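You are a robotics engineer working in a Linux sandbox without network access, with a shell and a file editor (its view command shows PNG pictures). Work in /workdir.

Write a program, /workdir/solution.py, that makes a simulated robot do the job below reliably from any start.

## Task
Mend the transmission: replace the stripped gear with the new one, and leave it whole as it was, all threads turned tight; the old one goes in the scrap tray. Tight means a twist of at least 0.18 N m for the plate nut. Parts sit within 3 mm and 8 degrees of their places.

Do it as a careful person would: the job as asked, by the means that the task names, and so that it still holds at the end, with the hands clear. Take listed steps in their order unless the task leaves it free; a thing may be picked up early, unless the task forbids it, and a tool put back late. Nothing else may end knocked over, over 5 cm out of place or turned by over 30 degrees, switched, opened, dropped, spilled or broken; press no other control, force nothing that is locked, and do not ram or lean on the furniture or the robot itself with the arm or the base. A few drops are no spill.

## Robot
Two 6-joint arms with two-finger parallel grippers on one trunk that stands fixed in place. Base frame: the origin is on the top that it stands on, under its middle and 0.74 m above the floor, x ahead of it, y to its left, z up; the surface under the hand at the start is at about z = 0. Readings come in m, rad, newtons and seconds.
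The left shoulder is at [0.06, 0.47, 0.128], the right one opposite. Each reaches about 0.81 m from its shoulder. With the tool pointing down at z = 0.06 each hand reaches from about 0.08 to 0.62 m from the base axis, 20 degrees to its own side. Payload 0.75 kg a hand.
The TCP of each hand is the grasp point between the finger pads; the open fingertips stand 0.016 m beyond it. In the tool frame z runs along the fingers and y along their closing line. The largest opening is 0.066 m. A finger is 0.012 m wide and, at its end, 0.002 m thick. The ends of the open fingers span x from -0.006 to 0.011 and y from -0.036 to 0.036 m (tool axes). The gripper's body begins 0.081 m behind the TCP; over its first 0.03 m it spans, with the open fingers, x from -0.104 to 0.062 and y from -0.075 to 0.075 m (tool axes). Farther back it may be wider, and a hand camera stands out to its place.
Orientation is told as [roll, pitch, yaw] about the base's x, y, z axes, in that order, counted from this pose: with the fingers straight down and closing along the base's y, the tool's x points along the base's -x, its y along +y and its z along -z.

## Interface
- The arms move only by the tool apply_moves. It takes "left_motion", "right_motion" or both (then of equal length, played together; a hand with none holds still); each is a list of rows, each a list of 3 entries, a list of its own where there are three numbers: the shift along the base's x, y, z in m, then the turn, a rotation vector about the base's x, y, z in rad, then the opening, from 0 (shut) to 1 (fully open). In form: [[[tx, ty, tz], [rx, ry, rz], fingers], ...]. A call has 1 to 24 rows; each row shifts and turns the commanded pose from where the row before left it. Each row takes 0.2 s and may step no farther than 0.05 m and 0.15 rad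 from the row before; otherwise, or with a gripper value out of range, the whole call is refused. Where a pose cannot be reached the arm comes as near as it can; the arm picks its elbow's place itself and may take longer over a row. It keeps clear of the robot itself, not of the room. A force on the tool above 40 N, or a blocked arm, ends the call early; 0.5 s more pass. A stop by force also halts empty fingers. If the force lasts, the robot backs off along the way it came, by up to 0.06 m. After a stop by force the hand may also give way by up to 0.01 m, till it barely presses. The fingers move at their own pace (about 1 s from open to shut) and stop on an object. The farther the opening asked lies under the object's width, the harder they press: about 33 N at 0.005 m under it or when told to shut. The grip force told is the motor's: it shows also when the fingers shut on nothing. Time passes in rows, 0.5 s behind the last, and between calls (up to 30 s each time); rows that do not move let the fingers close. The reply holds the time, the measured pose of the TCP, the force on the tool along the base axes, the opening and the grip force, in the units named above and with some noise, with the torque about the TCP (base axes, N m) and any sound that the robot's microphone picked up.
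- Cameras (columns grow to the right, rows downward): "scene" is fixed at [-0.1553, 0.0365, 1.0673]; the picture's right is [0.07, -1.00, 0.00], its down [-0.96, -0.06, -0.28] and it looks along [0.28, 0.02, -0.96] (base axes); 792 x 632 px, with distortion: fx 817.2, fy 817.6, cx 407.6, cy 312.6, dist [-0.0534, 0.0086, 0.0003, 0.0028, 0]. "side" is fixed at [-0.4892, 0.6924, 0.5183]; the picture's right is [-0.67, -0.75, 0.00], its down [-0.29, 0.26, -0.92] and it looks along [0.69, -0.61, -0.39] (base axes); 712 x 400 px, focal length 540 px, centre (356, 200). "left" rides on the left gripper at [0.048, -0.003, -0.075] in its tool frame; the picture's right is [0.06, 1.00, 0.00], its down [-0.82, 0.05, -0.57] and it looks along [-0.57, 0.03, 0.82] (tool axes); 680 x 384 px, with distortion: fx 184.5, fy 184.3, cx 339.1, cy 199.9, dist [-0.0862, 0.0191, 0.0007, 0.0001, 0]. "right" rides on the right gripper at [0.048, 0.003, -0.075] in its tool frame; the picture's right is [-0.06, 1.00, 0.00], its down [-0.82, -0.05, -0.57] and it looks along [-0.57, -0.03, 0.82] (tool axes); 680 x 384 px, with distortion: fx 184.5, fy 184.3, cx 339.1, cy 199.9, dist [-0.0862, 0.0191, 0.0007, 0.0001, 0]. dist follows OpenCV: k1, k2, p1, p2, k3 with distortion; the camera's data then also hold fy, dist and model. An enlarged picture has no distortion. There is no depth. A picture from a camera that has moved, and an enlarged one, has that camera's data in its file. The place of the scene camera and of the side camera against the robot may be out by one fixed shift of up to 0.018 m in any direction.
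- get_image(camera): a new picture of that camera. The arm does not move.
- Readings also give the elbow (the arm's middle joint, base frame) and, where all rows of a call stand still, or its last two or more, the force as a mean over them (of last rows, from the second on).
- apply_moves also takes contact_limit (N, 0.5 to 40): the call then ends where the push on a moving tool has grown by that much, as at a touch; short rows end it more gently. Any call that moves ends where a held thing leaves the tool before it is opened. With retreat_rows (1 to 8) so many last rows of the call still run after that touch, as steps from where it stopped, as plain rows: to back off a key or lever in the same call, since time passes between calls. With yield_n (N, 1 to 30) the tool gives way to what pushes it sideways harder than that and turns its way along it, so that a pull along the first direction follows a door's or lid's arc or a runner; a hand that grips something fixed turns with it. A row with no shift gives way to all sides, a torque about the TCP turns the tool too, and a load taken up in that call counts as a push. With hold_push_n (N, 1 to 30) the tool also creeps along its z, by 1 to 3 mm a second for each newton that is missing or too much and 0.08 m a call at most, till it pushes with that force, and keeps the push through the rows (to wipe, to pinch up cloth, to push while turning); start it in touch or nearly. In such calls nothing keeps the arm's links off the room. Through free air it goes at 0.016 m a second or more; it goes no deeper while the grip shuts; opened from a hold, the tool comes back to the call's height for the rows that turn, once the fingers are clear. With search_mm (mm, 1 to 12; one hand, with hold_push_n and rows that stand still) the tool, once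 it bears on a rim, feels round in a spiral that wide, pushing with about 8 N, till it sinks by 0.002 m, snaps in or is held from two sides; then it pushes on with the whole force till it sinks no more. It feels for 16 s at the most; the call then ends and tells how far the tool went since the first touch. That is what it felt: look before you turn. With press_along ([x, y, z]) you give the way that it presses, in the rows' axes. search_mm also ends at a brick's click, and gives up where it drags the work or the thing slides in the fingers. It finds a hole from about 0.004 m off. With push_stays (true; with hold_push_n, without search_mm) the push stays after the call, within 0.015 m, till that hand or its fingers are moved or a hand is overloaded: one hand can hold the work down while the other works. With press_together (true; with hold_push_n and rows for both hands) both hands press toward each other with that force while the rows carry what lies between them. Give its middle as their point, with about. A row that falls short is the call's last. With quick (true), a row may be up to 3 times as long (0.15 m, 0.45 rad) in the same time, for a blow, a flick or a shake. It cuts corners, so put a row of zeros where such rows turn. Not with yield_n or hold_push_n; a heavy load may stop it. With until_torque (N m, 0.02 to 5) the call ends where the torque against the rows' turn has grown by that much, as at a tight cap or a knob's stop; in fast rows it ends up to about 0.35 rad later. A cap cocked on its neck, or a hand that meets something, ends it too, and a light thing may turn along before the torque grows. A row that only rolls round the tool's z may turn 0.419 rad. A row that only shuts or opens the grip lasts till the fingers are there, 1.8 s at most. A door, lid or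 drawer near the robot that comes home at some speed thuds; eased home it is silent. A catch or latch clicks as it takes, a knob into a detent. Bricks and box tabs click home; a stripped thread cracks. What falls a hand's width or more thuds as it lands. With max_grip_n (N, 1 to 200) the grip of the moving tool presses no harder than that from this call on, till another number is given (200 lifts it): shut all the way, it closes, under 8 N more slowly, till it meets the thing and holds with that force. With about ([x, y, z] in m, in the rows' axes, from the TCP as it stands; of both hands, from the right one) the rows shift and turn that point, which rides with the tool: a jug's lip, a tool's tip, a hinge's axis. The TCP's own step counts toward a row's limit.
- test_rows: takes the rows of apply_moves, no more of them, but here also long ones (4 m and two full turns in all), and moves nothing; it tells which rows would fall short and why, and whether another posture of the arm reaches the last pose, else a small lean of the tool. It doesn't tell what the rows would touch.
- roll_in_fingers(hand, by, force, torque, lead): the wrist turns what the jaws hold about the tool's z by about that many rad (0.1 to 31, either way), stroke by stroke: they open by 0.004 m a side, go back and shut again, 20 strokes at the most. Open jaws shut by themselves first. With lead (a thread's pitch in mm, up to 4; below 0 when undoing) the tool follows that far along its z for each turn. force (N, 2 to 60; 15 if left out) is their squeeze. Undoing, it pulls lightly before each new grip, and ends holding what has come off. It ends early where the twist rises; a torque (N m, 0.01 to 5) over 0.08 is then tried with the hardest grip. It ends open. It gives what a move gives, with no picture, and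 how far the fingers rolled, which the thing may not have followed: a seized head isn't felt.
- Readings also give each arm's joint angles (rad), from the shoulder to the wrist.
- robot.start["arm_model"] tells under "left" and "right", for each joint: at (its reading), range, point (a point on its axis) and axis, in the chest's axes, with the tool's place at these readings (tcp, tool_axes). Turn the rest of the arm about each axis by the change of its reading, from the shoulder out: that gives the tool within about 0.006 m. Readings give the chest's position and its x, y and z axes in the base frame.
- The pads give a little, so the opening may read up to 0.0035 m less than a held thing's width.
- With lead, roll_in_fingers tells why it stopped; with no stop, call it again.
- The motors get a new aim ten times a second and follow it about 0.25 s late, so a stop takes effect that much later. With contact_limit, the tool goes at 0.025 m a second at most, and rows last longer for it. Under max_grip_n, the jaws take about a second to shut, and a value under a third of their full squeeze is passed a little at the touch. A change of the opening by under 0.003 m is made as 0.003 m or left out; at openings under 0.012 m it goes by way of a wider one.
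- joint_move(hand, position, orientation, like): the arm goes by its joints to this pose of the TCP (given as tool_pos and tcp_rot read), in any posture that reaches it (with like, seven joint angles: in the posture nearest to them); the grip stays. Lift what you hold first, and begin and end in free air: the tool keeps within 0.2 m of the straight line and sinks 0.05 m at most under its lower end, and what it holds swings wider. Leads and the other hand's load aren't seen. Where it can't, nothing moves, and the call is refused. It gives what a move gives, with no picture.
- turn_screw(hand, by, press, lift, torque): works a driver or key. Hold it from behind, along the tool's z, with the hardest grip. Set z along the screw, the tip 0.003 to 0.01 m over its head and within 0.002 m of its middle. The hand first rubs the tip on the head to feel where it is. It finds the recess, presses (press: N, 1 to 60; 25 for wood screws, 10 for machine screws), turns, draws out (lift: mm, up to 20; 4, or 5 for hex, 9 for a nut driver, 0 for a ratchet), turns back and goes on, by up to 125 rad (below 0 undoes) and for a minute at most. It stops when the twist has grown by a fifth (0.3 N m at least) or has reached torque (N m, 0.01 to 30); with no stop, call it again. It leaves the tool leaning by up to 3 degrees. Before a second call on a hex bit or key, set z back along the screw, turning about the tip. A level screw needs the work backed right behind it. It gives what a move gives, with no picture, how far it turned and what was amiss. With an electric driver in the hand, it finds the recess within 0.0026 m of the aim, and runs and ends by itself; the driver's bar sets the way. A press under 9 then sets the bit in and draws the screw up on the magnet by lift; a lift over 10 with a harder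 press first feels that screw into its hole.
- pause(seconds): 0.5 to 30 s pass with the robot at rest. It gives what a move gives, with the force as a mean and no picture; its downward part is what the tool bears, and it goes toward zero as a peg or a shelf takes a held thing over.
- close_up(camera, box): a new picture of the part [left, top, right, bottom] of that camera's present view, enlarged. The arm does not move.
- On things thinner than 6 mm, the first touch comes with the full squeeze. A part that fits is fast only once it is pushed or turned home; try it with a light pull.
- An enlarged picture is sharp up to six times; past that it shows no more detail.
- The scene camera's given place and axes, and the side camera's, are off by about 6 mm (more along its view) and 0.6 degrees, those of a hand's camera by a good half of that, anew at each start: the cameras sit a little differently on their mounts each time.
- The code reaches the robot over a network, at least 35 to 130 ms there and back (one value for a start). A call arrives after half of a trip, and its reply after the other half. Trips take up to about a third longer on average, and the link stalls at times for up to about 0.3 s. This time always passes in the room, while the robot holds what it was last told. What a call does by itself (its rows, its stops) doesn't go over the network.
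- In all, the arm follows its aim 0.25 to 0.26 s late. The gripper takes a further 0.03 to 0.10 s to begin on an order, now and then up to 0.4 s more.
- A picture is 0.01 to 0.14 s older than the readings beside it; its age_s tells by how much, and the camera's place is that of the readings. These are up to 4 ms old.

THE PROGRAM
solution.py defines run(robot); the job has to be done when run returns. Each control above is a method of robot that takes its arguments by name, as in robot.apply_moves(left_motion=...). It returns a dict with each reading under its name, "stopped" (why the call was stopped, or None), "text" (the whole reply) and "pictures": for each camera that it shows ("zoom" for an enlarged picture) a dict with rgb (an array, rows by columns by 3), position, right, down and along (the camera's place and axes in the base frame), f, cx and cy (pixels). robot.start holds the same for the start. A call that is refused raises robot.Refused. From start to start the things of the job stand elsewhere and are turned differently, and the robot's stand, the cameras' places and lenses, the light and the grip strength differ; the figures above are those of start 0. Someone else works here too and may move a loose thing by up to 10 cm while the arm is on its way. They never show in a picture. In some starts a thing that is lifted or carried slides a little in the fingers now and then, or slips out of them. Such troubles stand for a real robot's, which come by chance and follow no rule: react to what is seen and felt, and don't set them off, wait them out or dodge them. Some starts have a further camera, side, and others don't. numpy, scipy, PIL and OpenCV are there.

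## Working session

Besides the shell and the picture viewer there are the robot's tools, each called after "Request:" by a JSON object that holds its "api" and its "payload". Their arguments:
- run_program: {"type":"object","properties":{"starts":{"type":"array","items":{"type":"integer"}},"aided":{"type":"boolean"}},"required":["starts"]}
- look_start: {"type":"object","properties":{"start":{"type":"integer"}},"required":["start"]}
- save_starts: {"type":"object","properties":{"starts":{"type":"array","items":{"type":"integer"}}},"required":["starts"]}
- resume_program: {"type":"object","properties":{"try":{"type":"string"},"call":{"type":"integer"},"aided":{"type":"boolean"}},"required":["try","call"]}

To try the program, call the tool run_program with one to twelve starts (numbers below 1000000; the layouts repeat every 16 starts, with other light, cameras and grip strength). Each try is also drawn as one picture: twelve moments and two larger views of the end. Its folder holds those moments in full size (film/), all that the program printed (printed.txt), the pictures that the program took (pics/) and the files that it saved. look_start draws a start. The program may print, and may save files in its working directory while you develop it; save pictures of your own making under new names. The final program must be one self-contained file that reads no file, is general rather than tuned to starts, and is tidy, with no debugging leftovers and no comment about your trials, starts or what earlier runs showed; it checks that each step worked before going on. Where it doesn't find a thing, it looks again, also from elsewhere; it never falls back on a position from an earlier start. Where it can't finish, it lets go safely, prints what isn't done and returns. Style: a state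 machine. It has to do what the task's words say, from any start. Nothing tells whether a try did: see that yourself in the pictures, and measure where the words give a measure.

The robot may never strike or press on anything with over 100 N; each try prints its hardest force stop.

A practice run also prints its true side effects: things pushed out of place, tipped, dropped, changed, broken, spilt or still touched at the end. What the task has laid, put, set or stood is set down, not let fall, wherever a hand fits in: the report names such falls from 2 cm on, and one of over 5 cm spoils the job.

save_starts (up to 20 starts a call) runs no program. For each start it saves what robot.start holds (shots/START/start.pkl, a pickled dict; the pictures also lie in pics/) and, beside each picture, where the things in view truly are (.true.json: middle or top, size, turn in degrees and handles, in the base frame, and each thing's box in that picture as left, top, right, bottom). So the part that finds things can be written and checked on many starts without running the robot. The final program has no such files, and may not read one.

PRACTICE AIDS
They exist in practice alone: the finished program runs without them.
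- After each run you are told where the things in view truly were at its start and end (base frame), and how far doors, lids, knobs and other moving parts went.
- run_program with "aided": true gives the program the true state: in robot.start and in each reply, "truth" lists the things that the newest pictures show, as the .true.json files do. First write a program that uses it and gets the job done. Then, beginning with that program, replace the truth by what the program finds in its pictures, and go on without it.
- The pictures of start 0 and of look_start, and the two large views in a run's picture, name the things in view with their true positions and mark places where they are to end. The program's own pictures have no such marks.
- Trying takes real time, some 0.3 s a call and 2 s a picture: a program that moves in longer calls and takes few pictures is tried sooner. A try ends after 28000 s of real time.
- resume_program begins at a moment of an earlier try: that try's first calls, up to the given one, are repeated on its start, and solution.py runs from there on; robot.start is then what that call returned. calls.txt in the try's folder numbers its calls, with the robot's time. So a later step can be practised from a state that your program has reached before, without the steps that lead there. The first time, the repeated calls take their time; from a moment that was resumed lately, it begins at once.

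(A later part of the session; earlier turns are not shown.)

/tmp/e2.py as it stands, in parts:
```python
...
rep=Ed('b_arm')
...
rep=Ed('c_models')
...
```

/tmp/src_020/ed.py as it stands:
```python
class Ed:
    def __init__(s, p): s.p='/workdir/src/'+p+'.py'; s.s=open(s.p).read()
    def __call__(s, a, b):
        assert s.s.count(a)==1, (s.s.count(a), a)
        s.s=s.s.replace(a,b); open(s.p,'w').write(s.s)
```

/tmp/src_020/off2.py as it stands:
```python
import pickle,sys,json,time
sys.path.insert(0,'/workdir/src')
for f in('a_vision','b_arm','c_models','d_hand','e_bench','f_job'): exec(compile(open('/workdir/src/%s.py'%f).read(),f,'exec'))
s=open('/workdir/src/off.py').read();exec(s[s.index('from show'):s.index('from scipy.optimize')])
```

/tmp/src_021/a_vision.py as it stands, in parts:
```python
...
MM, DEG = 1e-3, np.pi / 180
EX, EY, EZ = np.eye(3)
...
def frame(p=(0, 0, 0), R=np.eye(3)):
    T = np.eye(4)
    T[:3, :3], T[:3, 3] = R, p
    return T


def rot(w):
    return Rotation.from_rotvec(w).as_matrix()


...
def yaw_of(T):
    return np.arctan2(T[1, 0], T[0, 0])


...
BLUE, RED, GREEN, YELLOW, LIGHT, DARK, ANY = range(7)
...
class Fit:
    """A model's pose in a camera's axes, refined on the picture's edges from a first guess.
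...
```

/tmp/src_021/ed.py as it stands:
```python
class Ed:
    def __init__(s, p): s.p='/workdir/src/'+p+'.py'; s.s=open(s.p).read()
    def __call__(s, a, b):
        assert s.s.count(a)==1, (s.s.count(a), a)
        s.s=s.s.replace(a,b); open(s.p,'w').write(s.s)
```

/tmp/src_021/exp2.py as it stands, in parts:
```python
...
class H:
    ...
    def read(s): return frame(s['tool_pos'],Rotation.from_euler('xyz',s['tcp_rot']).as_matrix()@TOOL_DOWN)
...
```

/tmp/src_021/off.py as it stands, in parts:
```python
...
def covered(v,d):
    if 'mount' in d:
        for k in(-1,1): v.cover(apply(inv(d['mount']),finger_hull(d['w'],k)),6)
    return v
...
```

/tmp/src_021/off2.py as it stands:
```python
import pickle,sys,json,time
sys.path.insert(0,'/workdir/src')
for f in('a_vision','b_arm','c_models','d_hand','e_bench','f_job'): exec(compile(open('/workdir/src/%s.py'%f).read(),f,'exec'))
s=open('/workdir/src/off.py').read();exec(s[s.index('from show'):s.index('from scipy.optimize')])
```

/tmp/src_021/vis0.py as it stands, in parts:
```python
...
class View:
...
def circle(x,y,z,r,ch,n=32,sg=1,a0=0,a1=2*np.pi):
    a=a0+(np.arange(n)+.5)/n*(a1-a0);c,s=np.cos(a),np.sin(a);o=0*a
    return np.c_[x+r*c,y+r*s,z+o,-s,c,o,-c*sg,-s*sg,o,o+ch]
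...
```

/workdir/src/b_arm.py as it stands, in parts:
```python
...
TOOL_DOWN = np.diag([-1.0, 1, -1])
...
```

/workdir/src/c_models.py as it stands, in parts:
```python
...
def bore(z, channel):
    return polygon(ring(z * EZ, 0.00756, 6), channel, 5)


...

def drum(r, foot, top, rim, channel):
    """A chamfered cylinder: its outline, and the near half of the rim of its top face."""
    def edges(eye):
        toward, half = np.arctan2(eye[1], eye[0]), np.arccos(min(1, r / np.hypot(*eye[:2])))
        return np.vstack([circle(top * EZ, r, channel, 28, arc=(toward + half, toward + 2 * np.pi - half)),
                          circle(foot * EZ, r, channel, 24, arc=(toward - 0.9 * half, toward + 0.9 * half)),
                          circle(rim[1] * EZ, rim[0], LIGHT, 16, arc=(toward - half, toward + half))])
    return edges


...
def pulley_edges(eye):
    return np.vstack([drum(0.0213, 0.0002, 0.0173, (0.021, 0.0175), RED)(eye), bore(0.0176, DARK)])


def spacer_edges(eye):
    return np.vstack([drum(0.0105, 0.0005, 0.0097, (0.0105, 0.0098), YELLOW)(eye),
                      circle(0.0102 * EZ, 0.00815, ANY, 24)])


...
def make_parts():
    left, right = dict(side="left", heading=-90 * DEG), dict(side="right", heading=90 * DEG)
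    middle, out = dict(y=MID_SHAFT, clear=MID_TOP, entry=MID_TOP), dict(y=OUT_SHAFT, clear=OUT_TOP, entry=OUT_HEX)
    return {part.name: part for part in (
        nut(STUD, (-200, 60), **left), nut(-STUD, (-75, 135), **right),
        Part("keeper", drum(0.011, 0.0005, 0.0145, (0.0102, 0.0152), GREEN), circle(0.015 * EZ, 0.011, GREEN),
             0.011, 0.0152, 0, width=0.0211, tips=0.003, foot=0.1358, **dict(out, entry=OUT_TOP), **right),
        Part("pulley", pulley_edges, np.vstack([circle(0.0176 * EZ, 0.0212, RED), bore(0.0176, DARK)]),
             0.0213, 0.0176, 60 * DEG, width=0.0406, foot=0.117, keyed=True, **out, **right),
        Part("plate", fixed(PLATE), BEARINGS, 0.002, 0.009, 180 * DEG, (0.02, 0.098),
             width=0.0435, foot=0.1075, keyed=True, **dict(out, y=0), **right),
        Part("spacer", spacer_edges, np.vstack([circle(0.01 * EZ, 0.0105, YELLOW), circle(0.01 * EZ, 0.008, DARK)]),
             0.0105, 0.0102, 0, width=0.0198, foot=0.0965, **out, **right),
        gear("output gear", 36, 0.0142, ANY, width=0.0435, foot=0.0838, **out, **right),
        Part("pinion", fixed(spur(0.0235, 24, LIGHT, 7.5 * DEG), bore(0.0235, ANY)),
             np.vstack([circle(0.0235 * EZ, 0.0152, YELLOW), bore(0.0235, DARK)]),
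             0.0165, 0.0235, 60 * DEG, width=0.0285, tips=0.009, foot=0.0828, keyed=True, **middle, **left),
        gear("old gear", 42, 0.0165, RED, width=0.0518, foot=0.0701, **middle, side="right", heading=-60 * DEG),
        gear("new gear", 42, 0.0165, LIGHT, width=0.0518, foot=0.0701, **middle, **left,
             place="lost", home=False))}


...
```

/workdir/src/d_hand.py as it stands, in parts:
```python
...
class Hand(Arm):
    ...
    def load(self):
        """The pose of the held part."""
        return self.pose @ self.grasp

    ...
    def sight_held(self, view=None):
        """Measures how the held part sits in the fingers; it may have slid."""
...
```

View /tmp/s.png

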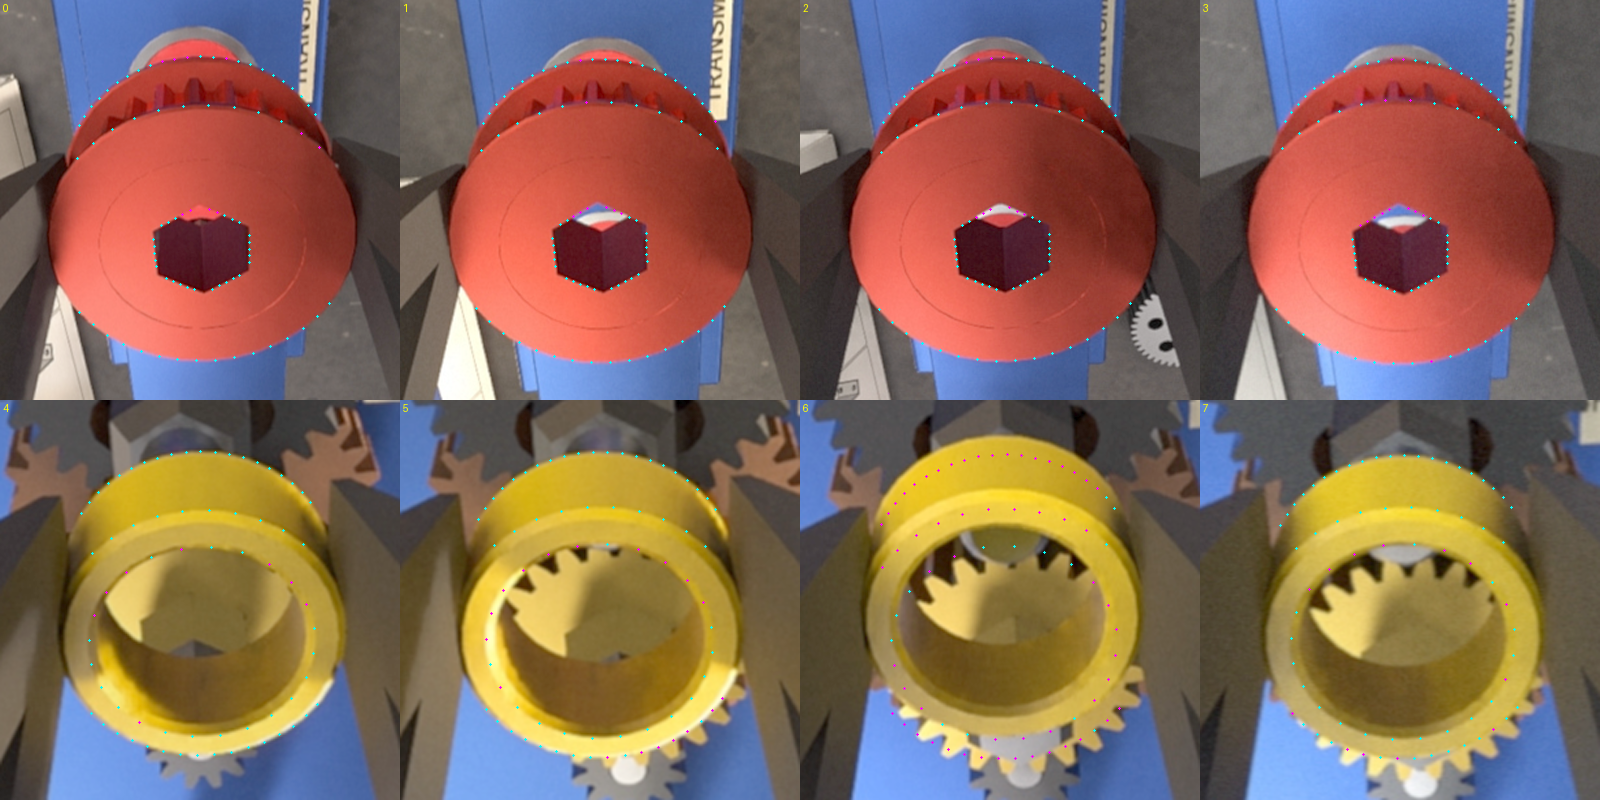

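```bash
cd /workdir && cp -r src /tmp/src_024 && cat > /tmp/k5.py <<'EOF'
exec(open('/workdir/src/off2.py').read())
A=pickle.load(open('/tmp/A.pkl','rb'))
def vw(d):
    p=dict(d['pic']);p['rgb']=cv2.imdecode(p['rgb'],1)
    v=View(p); v.covered=np.unpackbits(d['covered'])[:v.covered.size].reshape(v.covered.shape).copy(); return v
parts=make_parts()
class H(Hand):
    def __init__(s): pass
    pose=None
for name in('keeper','pulley','spacer'):
    R=[];last={}
    for d in A:
        if d['tag']!='sight_held '+name: continue
        h=H(); h.pose=d['true']; h.mount=d['mount']; h.part=parts[name]
        g=d['grasp']
        # undo a false tilt that an earlier fit left in the prior
        yaw=yaw_of(TOOL_DOWN@g[:3,:3]); h.grasp=g if name!='keeper' else frame(g[:3,3],TOOL_DOWN@rot(yaw*EZ))
        v=vw(d); v.pose=h.camera
        fits=[];init=Fit.__init__
        def spy(s,*a,**k): init(s,*a,**k); fits.append(s)
        Fit.__init__=spy; ok=h.sight_held(v); Fit.__init__=init
        f=max(fits,key=lambda f:f.merit)
        R.append([*(Rotation.from_matrix(TOOL_DOWN@h.grasp[:3,:3]).as_euler('xyz')/DEG)[:2],f.share,len(fits),ok,*((h.grasp-d['mount']@d['pose'])[:3,3]*1e3)])
    R=np.array(R);print(name,len(R),'mean',R.mean(0).round(2),'sd',R.std(0).round(2),'big',(abs(R[:,1])>2).mean().round(2),'multi',(R[:,3]>1).mean().round(2),'min share',R[:,2].min().round(2))
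EOF
python3 /tmp/k5.py
python3 - <<'EOF'
exec(open('/workdir/src/ed.py').read()); rep=Ed('c_models')
rep('''def drum(r, foot, top, rim, channel):
    """A chamfered cylinder: its outline, and the near half of the rim of its top face."""''','''def drum(r, foot, top, channel):
    """A cylinder: its outline, and the near half of the rim of its top."""''')
rep('circle(rim[1] * EZ, rim[0], LIGHT, 16, arc=(toward - half, toward + half))','circle(top * EZ, r, LIGHT, 16, arc=(toward - 0.8 * half, toward + 0.8 * half))')
rep('drum(0.0213, 0.0002, 0.0173, (0.021, 0.0175), RED)(eye), bore(0.0176, DARK)','drum(0.0213, 0.0002, 0.0181, RED)(eye), bore(0.0181, DARK)')
rep('''np.vstack([drum(0.0105, 0.0005, 0.0097, (0.0105, 0.0098), YELLOW)(eye),
                      circle(0.0102 * EZ, 0.00815, ANY, 24)])''','np.vstack([drum(0.0105, 0.0005, 0.0099, YELLOW)(eye), circle(0.0104 * EZ, 0.00815, ANY, 24)])')
rep('drum(0.011, 0.0005, 0.0145, (0.0102, 0.0152), GREEN)','drum(0.011, 0.0005, 0.0142, GREEN)')
rep('np.vstack([circle(0.0176 * EZ, 0.0212, RED), bore(0.0176, DARK)]),\n             0.0213, 0.0176,','np.vstack([circle(0.0181 * EZ, 0.0212, RED), bore(0.0181, DARK)]),\n             0.0213, 0.0181,')
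EOF
python3 /tmp/k5.py; python3 src/stats.py 024 | cut -c1-250
```

```text
keeper 133 mean [-0.85 -0.88  0.85  4.14  1.    0.02  0.01  0.09] sd [1.67 1.82 0.06 3.13 0.   0.1  0.04 0.4 ] big 0.21 multi 0.71 min share 0.71
pulley 131 mean [-0.03 -0.69  0.83  3.4   1.    0.    0.    0.  ] sd [0.2  0.65 0.04 3.28 0.   0.04 0.02 0.04] big 0.01 multi 0.44 min share 0.72
spacer 131 mean [-0.01  0.12  0.87  1.67  1.   -0.   -0.    0.  ] sd [0.23 0.29 0.04 2.02 0.   0.02 0.01 0.03] big 0.0 multi 0.13 min share 0.76
keeper 133 mean [-0.11 -0.18  0.95  1.17  1.    0.2   0.03 -0.15] sd [0.49 0.51 0.05 0.85 0.   0.1  0.04 0.39] big 0.02 multi 0.05 min share 0.8
pulley 131 mean [-0.02 -0.37  0.84  2.59  1.   -0.19 -0.01  0.91] sd [0.22 0.47 0.05 2.96 0.   0.07 0.03 0.09] big 0.01 multi 0.27 min share 0.75
spacer 131 mean [-0.02  0.02  0.87  1.79  1.   -0.13 -0.01  0.36] sd [0.23 0.3  0.04 2.25 0.   0.05 0.01 0.08] big 0.0 multi 0.13 min share 0.77
024_start109 peak 24 settles 109 fit(j/b):  | tight 9:0.37 11:0.38 | proud -0.3 -0.5 -0.6 0.1 0.5 0.2 -0.1 0.6 -0.2
      94 park  row 6 (left hand): the held thing left the to
024_start112 peak 27 settles 129 fit(j/b):  | tight 9:0.36 11:0.36 | proud -0.1 -0.9 -0.4 0.2 -1.6 -0.3 -0.8 0.7 0.2
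      687 pick_up the right nut is not where it lay
      703 check_grasp the right nut slipped out
024_start113 peak 25 settles 59 fit(j/b):  | tight  | proud -0.2 -0.4
      496 fit  row 8 (right hand): the held thing left the 
      532 find the output gear is not to be seen
      566 find the output gear is not to be seen
      600 find the output gear is not to be seen
      634 find the output gear is not to be seen
      668 find the output gear is not to be seen
024_start114 peak 28 settles 107 fit(j/b): ker:1/0 | tight 9:0.38 11:0.38 | proud -0.2 -0.5 -0.4 -0.0 -0.3 -0.0 -0.0 0.6 -0.3
      286 park  row 5 (right hand): the held thing left the
024_start115 peak 24 settles 94 fit(j/b):  | tight 9:0.38 11:0.37 | proud -0.2 -0.4 -0.7 0.4 -0.2 -0.3 -0.4 0.3 0.0
024_start116 peak 23 settles 122 fit(j/b): our:1/1 | tight 9:0.39 11:0.37 | proud -0.0 -0.5 -0.3 0.2 0.3 -0.1 0.2 0.1 -0.2
      414 pick_up the new gear is not where it lay
024_start117 peak 23 settles 130 fit(j/b): ker:7/6 | tight 9:0.39 11:0.35 | proud -0.0 -0.2 -0.4 0.3 0.3 -0.0 -0.0 0.6 -0.2
      660 pick_up the right nut is not where it lay
024_start118 peak 25 settles 104 fit(j/b): let:1/0 | tight 10:0.37 11:0.37 | proud -0.1 -0.5 -1.4 0.3 0.4 -0.2 -0.1 0.2 -0.3
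024_start119 peak 25 settles 143 fit(j/b): let:1/1 ker:7/5 | tight 9:0.36 11:0.37 | proud -0.5 -0.4 -0.3 0.2 -0.5 0.3 -0.4 0.2 -1.0
      872 fit the keeper sits badly in the fingers
024_start120 peak 26 settles 108 fit(j/b): rit:1/1 ker:1/0 | tight 10:0.40 11:0.41 | proud -0.2 -0.2 -0.5 -0.1 -0.2 -0.5 0.2 0.7 0.2
024_start121 peak 27 settles 104 fit(j/b): ker:1/0 | tight 9:0.40 11:0.38 | proud -0.0 -0.2 -0.5 0.0 -1.6 -0.1 -1.4 0.9 0.2
024_start122 peak 24 settles 120 fit(j/b):  | tight 9:0.36 11:0.40 | proud -0.6 -0.9 -0.8 0.5 0.2 -0.2 -0.3 0.5 -0.2
```

```bash
cd /workdir && ls runs/024_start114 runs/024_start114/film | head -40; cat runs/024_start114/printed.txt; tail -5 runs/024_start114/calls.txt; grep -n "left the tool" runs/02[0134]*/log.txt runs/019*/log.txt | grep -v '!!!!!' | cut -c1-260
```

```text
runs/024_start114:
calls.txt
data.pkl
film
film.png
log.txt
moves.pkl
pics
printed.txt
solution.py
states.pkl

runs/024_start114/film:
00_0s.png
01_37s.png
02_87s.png
03_130s.png
04_182s.png
05_255s.png
06_394s.png
07_543s.png
08_667s.png
09_784s.png
10_968s.png
11_1087s.png
park: the right arm was stopped: stopped in row 5 (right hand): the held thing left the tool; the commanded pose is now the measured one
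The transmission is mended and the stripped gear lies in the scrap tray.
calls 828 real 1376 s
823 1083.9 s apply_moves
824 1083.9 s close_up
825 1084.0 s close_up
826 1086.3 s apply_moves
827 1087.5 s apply_moves
runs/020_start20/log.txt:469:415 l rise<travel<fit t546 [ 72.  307.2 114.9] [ -0.2  -0.6 -89. ] load [ 71.9 307.4  97.6] [-0.3  0.3 22.8] lag [ 0.1 -1.3 83.4] F [0.2, 0.7, 1.7] Mz 0.01 w 0.0 25.5 ['stopped in row 5 (left hand): the held thing left the tool; th
runs/020_start20/log.txt:568:492 r pick_up t628 [ -21.5 -259.    44.6] [ 0.2 -0.4 89.9] load [ -21.6 -258.7   27. ] [ 0.3 -0.2 90.2] lag [-4.4  7.4  6.3] F [-1.0, -0.1, -1.0] Mz 0.03 w 0.0 23.7 ['stopped in row 4 (right hand): the held thing left the tool; the
runs/020_start31/log.txt:634:544 r rise<travel<fit t698 [  66.5 -222.6  129.8] [-0.2 -0.4 89.5] load [  66.5 -222.8  111.2] [ 0.4 -0.1 -0.3] lag [-2.2  3.7 69. ] F [0.6, -0.3, 1.1] Mz -0.06 w 0.0 17.0 ['stopped in row 5 (right hand): the held thing left the to
runs/020_start40/log.txt:422:374 r lift_off t514 [145.9  76.2 125.1] [  0.1  -0.4 -57.3] load [146.4  75.4 101.2] [-0.1  0.4 92.7] lag [-2.9  1.9 17.6] F [-0.2, 2.6, 0.7] Mz -0.01 w 0.0143 33.0 ['stopped in row 1 (right hand): the held thing left the tool; the
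runs/021_start104/log.txt:268:240 r lift_off t355 [145.5  60.8 146.6] [-0.4 -0.4 92.3] load [145.6  60.8 128.6] [ 0.2 -0.   2.5] lag [-0.3  3.2 10.1] F [-1.1, -7.9, -2.6] Mz 0.01 w 0.0 25.7 ['stopped in row 3 (right hand): the held thing left the tool; the com
runs/021_start104/log.txt:305:268 r travel<park t384 [  65.  -220.   189.9] [-0.2 -0.1 89.8] load [  65.1 -219.9  171.2] [ 0.4  0.  -0.1] lag [0.1 4.4 4.2] F [0.8, -0.6, -0.4] Mz 0.02 w 0.0 26.3 ['heard: thud', 'stopped in row 3 (right hand): the held thing le
runs/021_start104/log.txt:367:319 r lift_off t440 [146.6  35.7 149.1] [-0.2  0.2 93.1] load [146.7  35.9 129.9] [ 0.   0.1 92.7] lag [ 0.2  1.5 22. ] F [0.6, 1.0, 2.3] Mz -0.01 w 0.0122 33.1 ['stopped in row 3 (right hand): the held thing left the tool; the co
runs/021_start108/log.txt:393:349 l travel<park t485 [140.2 114.9 191.2] [  0.   -0.3 -89.3] load [140.2 115.  164.4] [ 0.1  0.3 91. ] lag [  3.3 106.1   7.1] F [-0.5, -0.4, -0.4] Mz 0.01 w 0.0 25.7 ['stopped in row 2 (left hand): the held thing left the tool;
runs/021_start110/log.txt:258:233 r travel<park t338 [ -22.8 -189.5  190.1] [-0.2  0.2 89.7] load [ -22.9 -190.7  158.2] [ 0.   2.7 89.5] lag [-2.1  6.   5.8] F [-0.7, 1.6, 1.2] Mz -0.02 w 0.0 25.7 ['heard: thud', 'stopped in row 6 (right hand): the held thing
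runs/021_start110/log.txt:261:234 r set_fingers<recover t339 [ -22.8 -189.5  190. ] [-0.2  0.2 89.7] load [ -22.8 -190.7  158.1] [ 0.   2.7 89.5] lag [-0.5  3.3  6.5] F [-0.1, 2.0, 1.3] Mz 0.01 w 0.0 25.8 ['stopped in row 1 (right hand): the held thing left th
runs/021_start110/log.txt:397:349 l set_down<park t464 [ -3.4 241.4  56.4] [ -0.1   0.3 -90.3] load [ -3.4 241.1  31.7] [-0.1  0.  89.8] lag [ -4.5   0.6 -20.7] F [-0.1, -0.9, 2.5] Mz 0.02 w 0.0 25.8 ['stopped in row 1 (left hand): the held thing left the tool
runs/021_start111/log.txt:226:206 r set_down<park t308 [ 114.5 -182.3  100.4] [  0.2   0.5 179.9] load [ 114.4 -182.3   81.4] [ -0.   -0.  179.8] lag [  1.1  -2.3 -48.1] F [0.0, -0.1, 1.3] Mz -0.04 w 0.0 23.9 ['heard: thud', 'stopped in row 5 (right hand): the
runs/024_start109/log.txt:102:94 l set_down<park t140 [-26.1 289.6  60.3] [  0.2   0.4 -89.9] load [-25.9 289.7  35.5] [  -0.2    0.3 -152.2] lag [ 1.8 -1.1 -0.4] F [-0.3, -0.9, 2.5] Mz 0.02 w 0.0 25.5 ['heard: thud', 'stopped in row 6 (left hand): the held th
runs/024_start113/log.txt:556:496 r rise<travel<fit t620 [ -16.6 -283.6  190.5] [ 0.2 -0.3 89.5] load [ -16.6 -283.4  172.1] [-0.4 -0.5 89.6] lag [0.9 1.3 6.8] F [-0.4, 0.1, 0.4] Mz 0.01 w 0.0 26.3 ['heard: thud, thud, thud', 'stopped in row 8 (right hand): th
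runs/024_start114/log.txt:315:286 r set_down<park t396 [ 194.6 -328.9  100.7] [ 0.4  0.5 89.8] load [ 194.6 -330.3   81.5] [ 0.4  0.4 89.4] lag [ -0.1   0.9 -49.4] F [0.2, 0.3, 2.9] Mz -0.03 w 0.0 23.1 ['heard: thud', 'stopped in row 5 (right hand): the held t
runs/019_start8/log.txt:322:287 r set_down<park t404 [ 125.8 -198.5   91.9] [ 0.2  0.7 90.3] load [ 125.8 -199.9   74. ] [-0.   0.6 90.3] lag [ -2.9   1.2 -40. ] F [-0.2, 0.3, 3.2] Mz 0.04 w 0.0 23.0 ['heard: thud', 'stopped in row 5 (right hand): the held thi
runs/019_start8/log.txt:351:308 r rise<travel<park t425 [146.4  42.  195.1] [ 0.1 -0.6 92.9] load [146.5  40.4 174.3] [ 0.5 -0.1 92.7] lag [0.5 0.1 6.9] F [1.9, 6.1, 3.6] Mz -0.02 w 0.0 25.5 ['stopped in row 1 (right hand): the held thing left the tool; the co
```

```bash
cd /workdir && grep -E "^=====|travel|rise" runs/024_start115/log.txt | cut -c1-150 | sed -n 20,110p
```

```text
===== 91 park left nut
92 l rise<travel<park t141 [140.9 149.4 190.7] [-0.4 -0.1 61.3] load [141.1 149.4 165.9] [-0.6 -0.3 -2.4] lag [ 2.7  0.2 10.9] F [-0.5, -0.5, -3.1] Mz
93 l travel<park t144 [138.4 220.  189.1] [ -0.3   0.2 -90.1] load [138.3 220.1 164.4] [  -0.9   -0.1 -153.8] lag [2.6 3.7 3.4] F [0.9, -5.6, 0.7] Mz 
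94 l travel<park t146 [-12.7 269.1 189.3] [  0.3  -0.3 -90. ] load [-12.5 268.9 164.6] [  -0.2    0.3 -153.8] lag [0.9 2.9 2. ] F [-1.8, -3.4, 2.2] Mz
===== 104 choose left nut
105 l rise<travel<stand_by t158 [-18.  267.3 190.5] [ -0.4  -0.4 -89.5] lag [ 1.5 -0.9  6.3] F [0.4, 0.0, -2.9] Mz 0.02 w 0.0372 0.0 
106 l travel<stand_by<use t160 [140.4 220.7 188.6] [ -0.1   0.5 -89.9] lag [ 3.5 -2.9  4.7] F [-0.6, 4.1, -1.9] Mz 0.04 w 0.0372 0.1 
107 l travel<stand_by<use t161 [118.3 298.9 239.7] [ -0.2  -0.3 -90.3] lag [1.2 4.3 1. ] F [1.1, -3.1, 1.8] Mz 0.01 w 0.0372 0.0 
===== 107 grip_on_rig right nut
108 r travel<grip_on_rig t162 [ 139.1 -221.3  189.3] [ 0.4  0.5 89.9] lag [0.4 5.7 4. ] F [-0.8, -3.7, -0.9] Mz 0.01 w 0.0389 0.1 
109 r travel<grip_on_rig t164 [143.2 -22.1 189.2] [ 0.1  0.  91.1] lag [-0.   4.   7.4] F [-0.6, -5.4, -2.2] Mz 0.0 w 0.0389 0.1 
===== 116 unscrew right nut
===== 175 lift_off right nut
===== 176 check_grasp right nut
===== 177 park right nut
178 r rise<travel<park t288 [144.6 -22.7 191. ] [ -0.2   0.  135.6] load [144.9 -22.9 166.9] [  0.3  -0.2 -65.1] lag [-2.6  2.6 17.7] F [-0.7, 2.3, -2
179 r travel<park t290 [ 139.7 -220.5  191. ] [ 0.4  0.  89.8] load [ 139.5 -220.9  166.9] [  -0.2   -0.4 -110.9] lag [-1.4  1.3  3.9] F [1.3, 3.6, 0.
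180 r travel<park t291 [ 187.  -320.1  190.4] [ 0.1  0.1 90. ] load [ 187.  -320.5  166.3] [   0.1   -0.4 -110.8] lag [-1.8  0.9  2.4] F [2.6, 2.6, 1.
===== 191 choose right nut
===== 191 grip_on_rig keeper
192 r rise<travel<grip_on_rig t304 [ 189.7 -318.9  190.8] [-0.1 -0.4 90.4] lag [-2.   4.   6.8] F [0.4, 0.2, -2.2] Mz -0.01 w 0.037 0.1 
193 r travel<grip_on_rig t306 [ 138.6 -220.8  189.6] [ 0.2 -0.2 90.2] lag [-1.2  6.3  4.6] F [-0.5, -2.6, -1.9] Mz 0.04 w 0.037 0.0 
194 r travel<grip_on_rig t308 [138.2  39.1 190.8] [-0.1 -0.2 91.3] lag [-2.5  5.1  7.7] F [-0.8, -7.9, -2.3] Mz 0.01 w 0.037 0.1 
===== 201 lift_off keeper
===== 203 check_grasp keeper
===== 204 park keeper
205 r rise<travel<park t317 [143.1  40.8 191.4] [ 0.  -0.4 90.5] load [143.2  41.  171.3] [-0.3 -5.2 91. ] lag [-3.   4.4  7.1] F [-0.7, -8.6, -3.1] M
206 r travel<park t319 [ 142.3 -218.4  192.6] [ 0.2  0.2 90.1] load [ 142.3 -218.5  172.6] [-0.1 -4.7 90.6] lag [-2.4  0.3  4. ] F [0.8, 4.0, 0.0] Mz 
207 r travel<park t321 [ 124.  -269.6  192. ] [  0.3   0.  179.4] load [ 124.1 -269.7  172. ] [  0.   -4.8 179.9] lag [-2.9  1.2  2.2] F [1.3, 3.2, 1.
===== 217 choose keeper
===== 217 grip_on_rig pulley
218 r rise<travel<grip_on_rig t333 [ 125.6 -264.2  191.7] [ -0.4   0.3 179.8] lag [-1.5  4.1  6.7] F [-0.7, 0.3, -2.6] Mz 0.0 w 0.0571 0.1 
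219 r travel<grip_on_rig t335 [ 140.3 -218.2  189.3] [ 0.3  0.2 89.9] lag [-1.2  5.7  4.4] F [-1.3, -2.9, -1.9] Mz 0.0 w 0.0571 0.0 
220 r travel<grip_on_rig t337 [138.5  39.  189.6] [ 0.1  0.  91.4] lag [-3.6  5.   7.9] F [-1.5, -7.8, -2.5] Mz 0.03 w 0.0571 0.1 
===== 226 lift_off pulley
===== 229 check_grasp pulley
===== 230 park pulley
231 r rise<travel<park t348 [143.4  40.2 191.1] [-0.2 -0.3 90.9] load [143.5  40.1 173.5] [-0.2 -1.4 91.5] lag [-2.8  4.3  7.8] F [-3.0, -9.1, -3.1] M
232 r travel<park t350 [ 142.7 -218.8  193.5] [ 0.2  0.3 89.9] load [ 142.6 -219.   176. ] [ 0.2 -0.8 90.5] lag [-2.9  0.4  3.3] F [0.9, 3.9, 0.1] Mz 
233 r travel<park t352 [ -25.5 -189.3  191.7] [-0.  -0.3 90.2] load [ -25.6 -189.4  174.1] [-0.  -1.4 90.8] lag [-4.1  6.6  4.2] F [0.9, -4.0, -1.4] M
===== 243 choose pulley
===== 243 grip_on_rig plate
244 r rise<travel<grip_on_rig t364 [ -22.7 -187.6  193.1] [ 0.1 -0.5 89.9] lag [-3.5  4.7  8.7] F [-0.1, 0.7, -3.0] Mz -0.01 w 0.0596 0.1 
245 r travel<grip_on_rig t366 [ 142.8 -218.2  190.2] [-0.2  0.1 89.8] lag [-0.2  6.2  4.1] F [-0.8, -2.3, -1.0] Mz -0.01 w 0.0596 0.0 
246 r travel<grip_on_rig t368 [138.7  64.9 189.5] [-0.4 -4.  91.3] lag [-3.2  4.   8.5] F [-1.9, -9.0, -2.5] Mz -0.02 w 0.0596 0.1 
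===== 252 lift_off plate
===== 256 check_grasp plate
===== 257 park plate
258 r rise<travel<park t381 [144.2  64.9 187. ] [-0.8 -3.8 91. ] load [144.3  66.2 171.1] [ 4.2 -0.8  0.7] lag [-3.8  0.3 22.4] F [3.1, 13.7, 1.8] Mz 
259 r travel<park t383 [ 142.7 -219.6  192.6] [ 0.1  0.1 89.9] load [ 142.6 -219.4  176.6] [ 0.2  0.1 -0.3] lag [-2.3 -0.1  4. ] F [0.2, 4.6, -1.5] Mz
260 r travel<park t385 [  66.6 -221.   190.7] [-0.  -0.2 90.1] load [  66.6 -220.7  174.8] [ 0.6 -0.  -0.1] lag [-4.4  2.5  4.3] F [0.9, 4.2, -0.3] Mz
===== 270 choose plate
===== 270 grip_on_rig spacer
271 r rise<travel<grip_on_rig t396 [  66.6 -214.   192.4] [-0.  -0.6 89.2] lag [-3.5  4.4  7.5] F [-0.4, 1.5, -2.1] Mz 0.02 w 0.0356 0.1 
272 r travel<grip_on_rig t398 [ 141.8 -218.   190.1] [-0.3  0.  89.9] lag [-0.2  5.7  3.9] F [-0.8, -3.2, -0.4] Mz -0.04 w 0.0356 0.1 
273 r travel<grip_on_rig t400 [138.2  40.8 189.6] [ 0.2  0.  91.4] lag [-3.5  3.7  7.5] F [-1.9, -7.4, -3.1] Mz 0.02 w 0.0356 0.1 
===== 279 lift_off spacer
===== 284 check_grasp spacer
===== 285 park spacer
286 r rise<travel<park t413 [143.7  40.4 191.7] [-0.3 -0.4 90.5] load [143.8  40.4 174.3] [-0.2 -0.3 90.6] lag [-3.2  3.9  7.1] F [-1.4, -9.8, -3.4] M
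287 r travel<park t415 [ 141.7 -219.6  192. ] [ 0.2  0.1 89.6] load [ 141.7 -219.8  174.6] [ 0.3  0.2 89.7] lag [-3.  -0.   2.9] F [1.4, 2.5, 0.0] Mz 
288 r travel<park t417 [ 126.4 -187.4  191.4] [  -0.3    0.5 -179.9] load [ 126.7 -187.3  174.1] [  -0.2    0.5 -179.7] lag [-2.6  5.9  3.7] F [-0.2, 
===== 298 choose spacer
===== 298 grip_on_rig output gear
299 r rise<travel<grip_on_rig t428 [ 125.5 -186.2  190.9] [ -0.4  -0.  179.6] lag [-3.4  3.7  9.2] F [0.9, 0.7, -3.1] Mz -0.02 w 0.0599 0.0 
300 r travel<grip_on_rig t430 [ 141.4 -221.8  189.9] [ 0.1  0.1 90.3] lag [-2.4  1.2  3.2] F [2.1, 4.7, 1.2] Mz 0.01 w 0.0599 0.1 
301 r travel<grip_on_rig t432 [138.2  40.3 188.6] [-0.2 -0.1 91.1] lag [-2.8  4.8  7.4] F [0.0, -8.0, -3.0] Mz 0.01 w 0.0599 0.0 
===== 307 lift_off output gear
===== 314 check_grasp output gear
===== 315 park output gear
316 r rise<travel<park t448 [143.1  41.1 188.7] [-0.   0.1 91. ] load [143.1  40.8 169.8] [ 0.2  0.3 90.9] lag [-0.8  3.2  8.5] F [-2.2, -8.6, -4.2] M
317 r travel<park t451 [ 141.6 -219.7  191.9] [ 0.3 -0.  89.8] load [ 141.5 -220.   173. ] [ 0.6  0.1 89.7] lag [-2.7  0.1  3.2] F [0.8, 4.3, -0.3] Mz
318 r travel<park t453 [ -20.8 -258.9  190.2] [-0.3  0.1 90.1] load [ -20.7 -259.2  171.4] [-0.   0.3 89.9] lag [-4.5  5.5  4.5] F [0.4, -3.3, -3.3] M
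===== 328 choose output gear
329 r rise<travel<stand_by t465 [ -23.2 -258.4  192.4] [ 0.1 -0.3 89.3] lag [-2.9  4.2  6.3] F [-0.3, 0.1, -3.2] Mz -0.02 w 0.0566 0.1 
330 r travel<stand_by<use t467 [ 142.3 -216.7  188.1] [-0.3  0.3 89.9] lag [0.3 5.3 4.7] F [-2.0, -3.0, -2.1] Mz -0.03 w 0.0566 0.0 
331 r travel<stand_by<use t468 [ 120.5 -300.9  239.9] [-0.1 -0.1 89.8] lag [-2.3  0.7  1.6] F [1.2, 2.1, 1.4] Mz -0.02 w 0.0566 0.0 
===== 331 grip_on_rig pinion
332 l travel<grip_on_rig t470 [139.8 220.7 190.6] [  0.2  -0.1 -89.9] lag [ 3.2 -3.1  3.5] F [-0.7, 3.7, -2.0] Mz -0.01 w 0.0442 0.0 
333 l travel<grip_on_rig t471 [143.4  78.6 189.9] [ -0.2  -0.  -88.8] lag [ 0.4 -0.9  6. ] F [-1.4, 6.7, -3.3] Mz 0.03 w 0.0442 0.1 
===== 339 lift_off pinion
===== 343 check_grasp pinion
===== 344 park pinion
345 l rise<travel<park t483 [142.2  79.9 189.3] [ -0.3   0.1 -88.5] load [142.1  79.8 163.6] [ 0.2 -0.1 91.5] lag [ 1.3  0.3 15.9] F [0.1, -1.5, -5.8]
346 l travel<park t485 [140.4 219.8 189.7] [  0.1  -0.1 -90.1] load [140.6 219.5 164. ] [-0.2  0.2 89.8] lag [1.5 4.3 3.2] F [1.6, -4.8, -0.1] Mz 0.0 
347 l travel<park t487 [ 14.1 208.6 188.8] [  0.1  -0.2 -90. ] load [ 14.2 208.3 163.1] [-0.2  0.3 89.9] lag [-0.4 -2.2  4.8] F [0.8, 3.8, -3.5] Mz -0
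===== 357 choose pinion
358 l rise<travel<stand_by t498 [ 14.8 209.6 190.2] [ -0.   -0.1 -89.7] lag [ 0.6 -0.2  8.5] F [0.6, -0.1, -2.4] Mz 0.0 w 0.0414 0.0 
359 l travel<stand_by<use t500 [139.7 218.5 188.9] [  0.1   0.2 -89.9] lag [ 4.4 -1.8  4.4] F [-1.0, 3.7, -1.6] Mz 0.0 w 0.0414 0.1 
360 l travel<stand_by<use t501 [118.9 299.5 241. ] [  0.3  -0.3 -89.8] lag [ 0.9  4.2 -0. ] F [0.0, -3.0, 1.9] Mz 0.02 w 0.0414 0.0 
===== 360 grip_on_rig old gear
```

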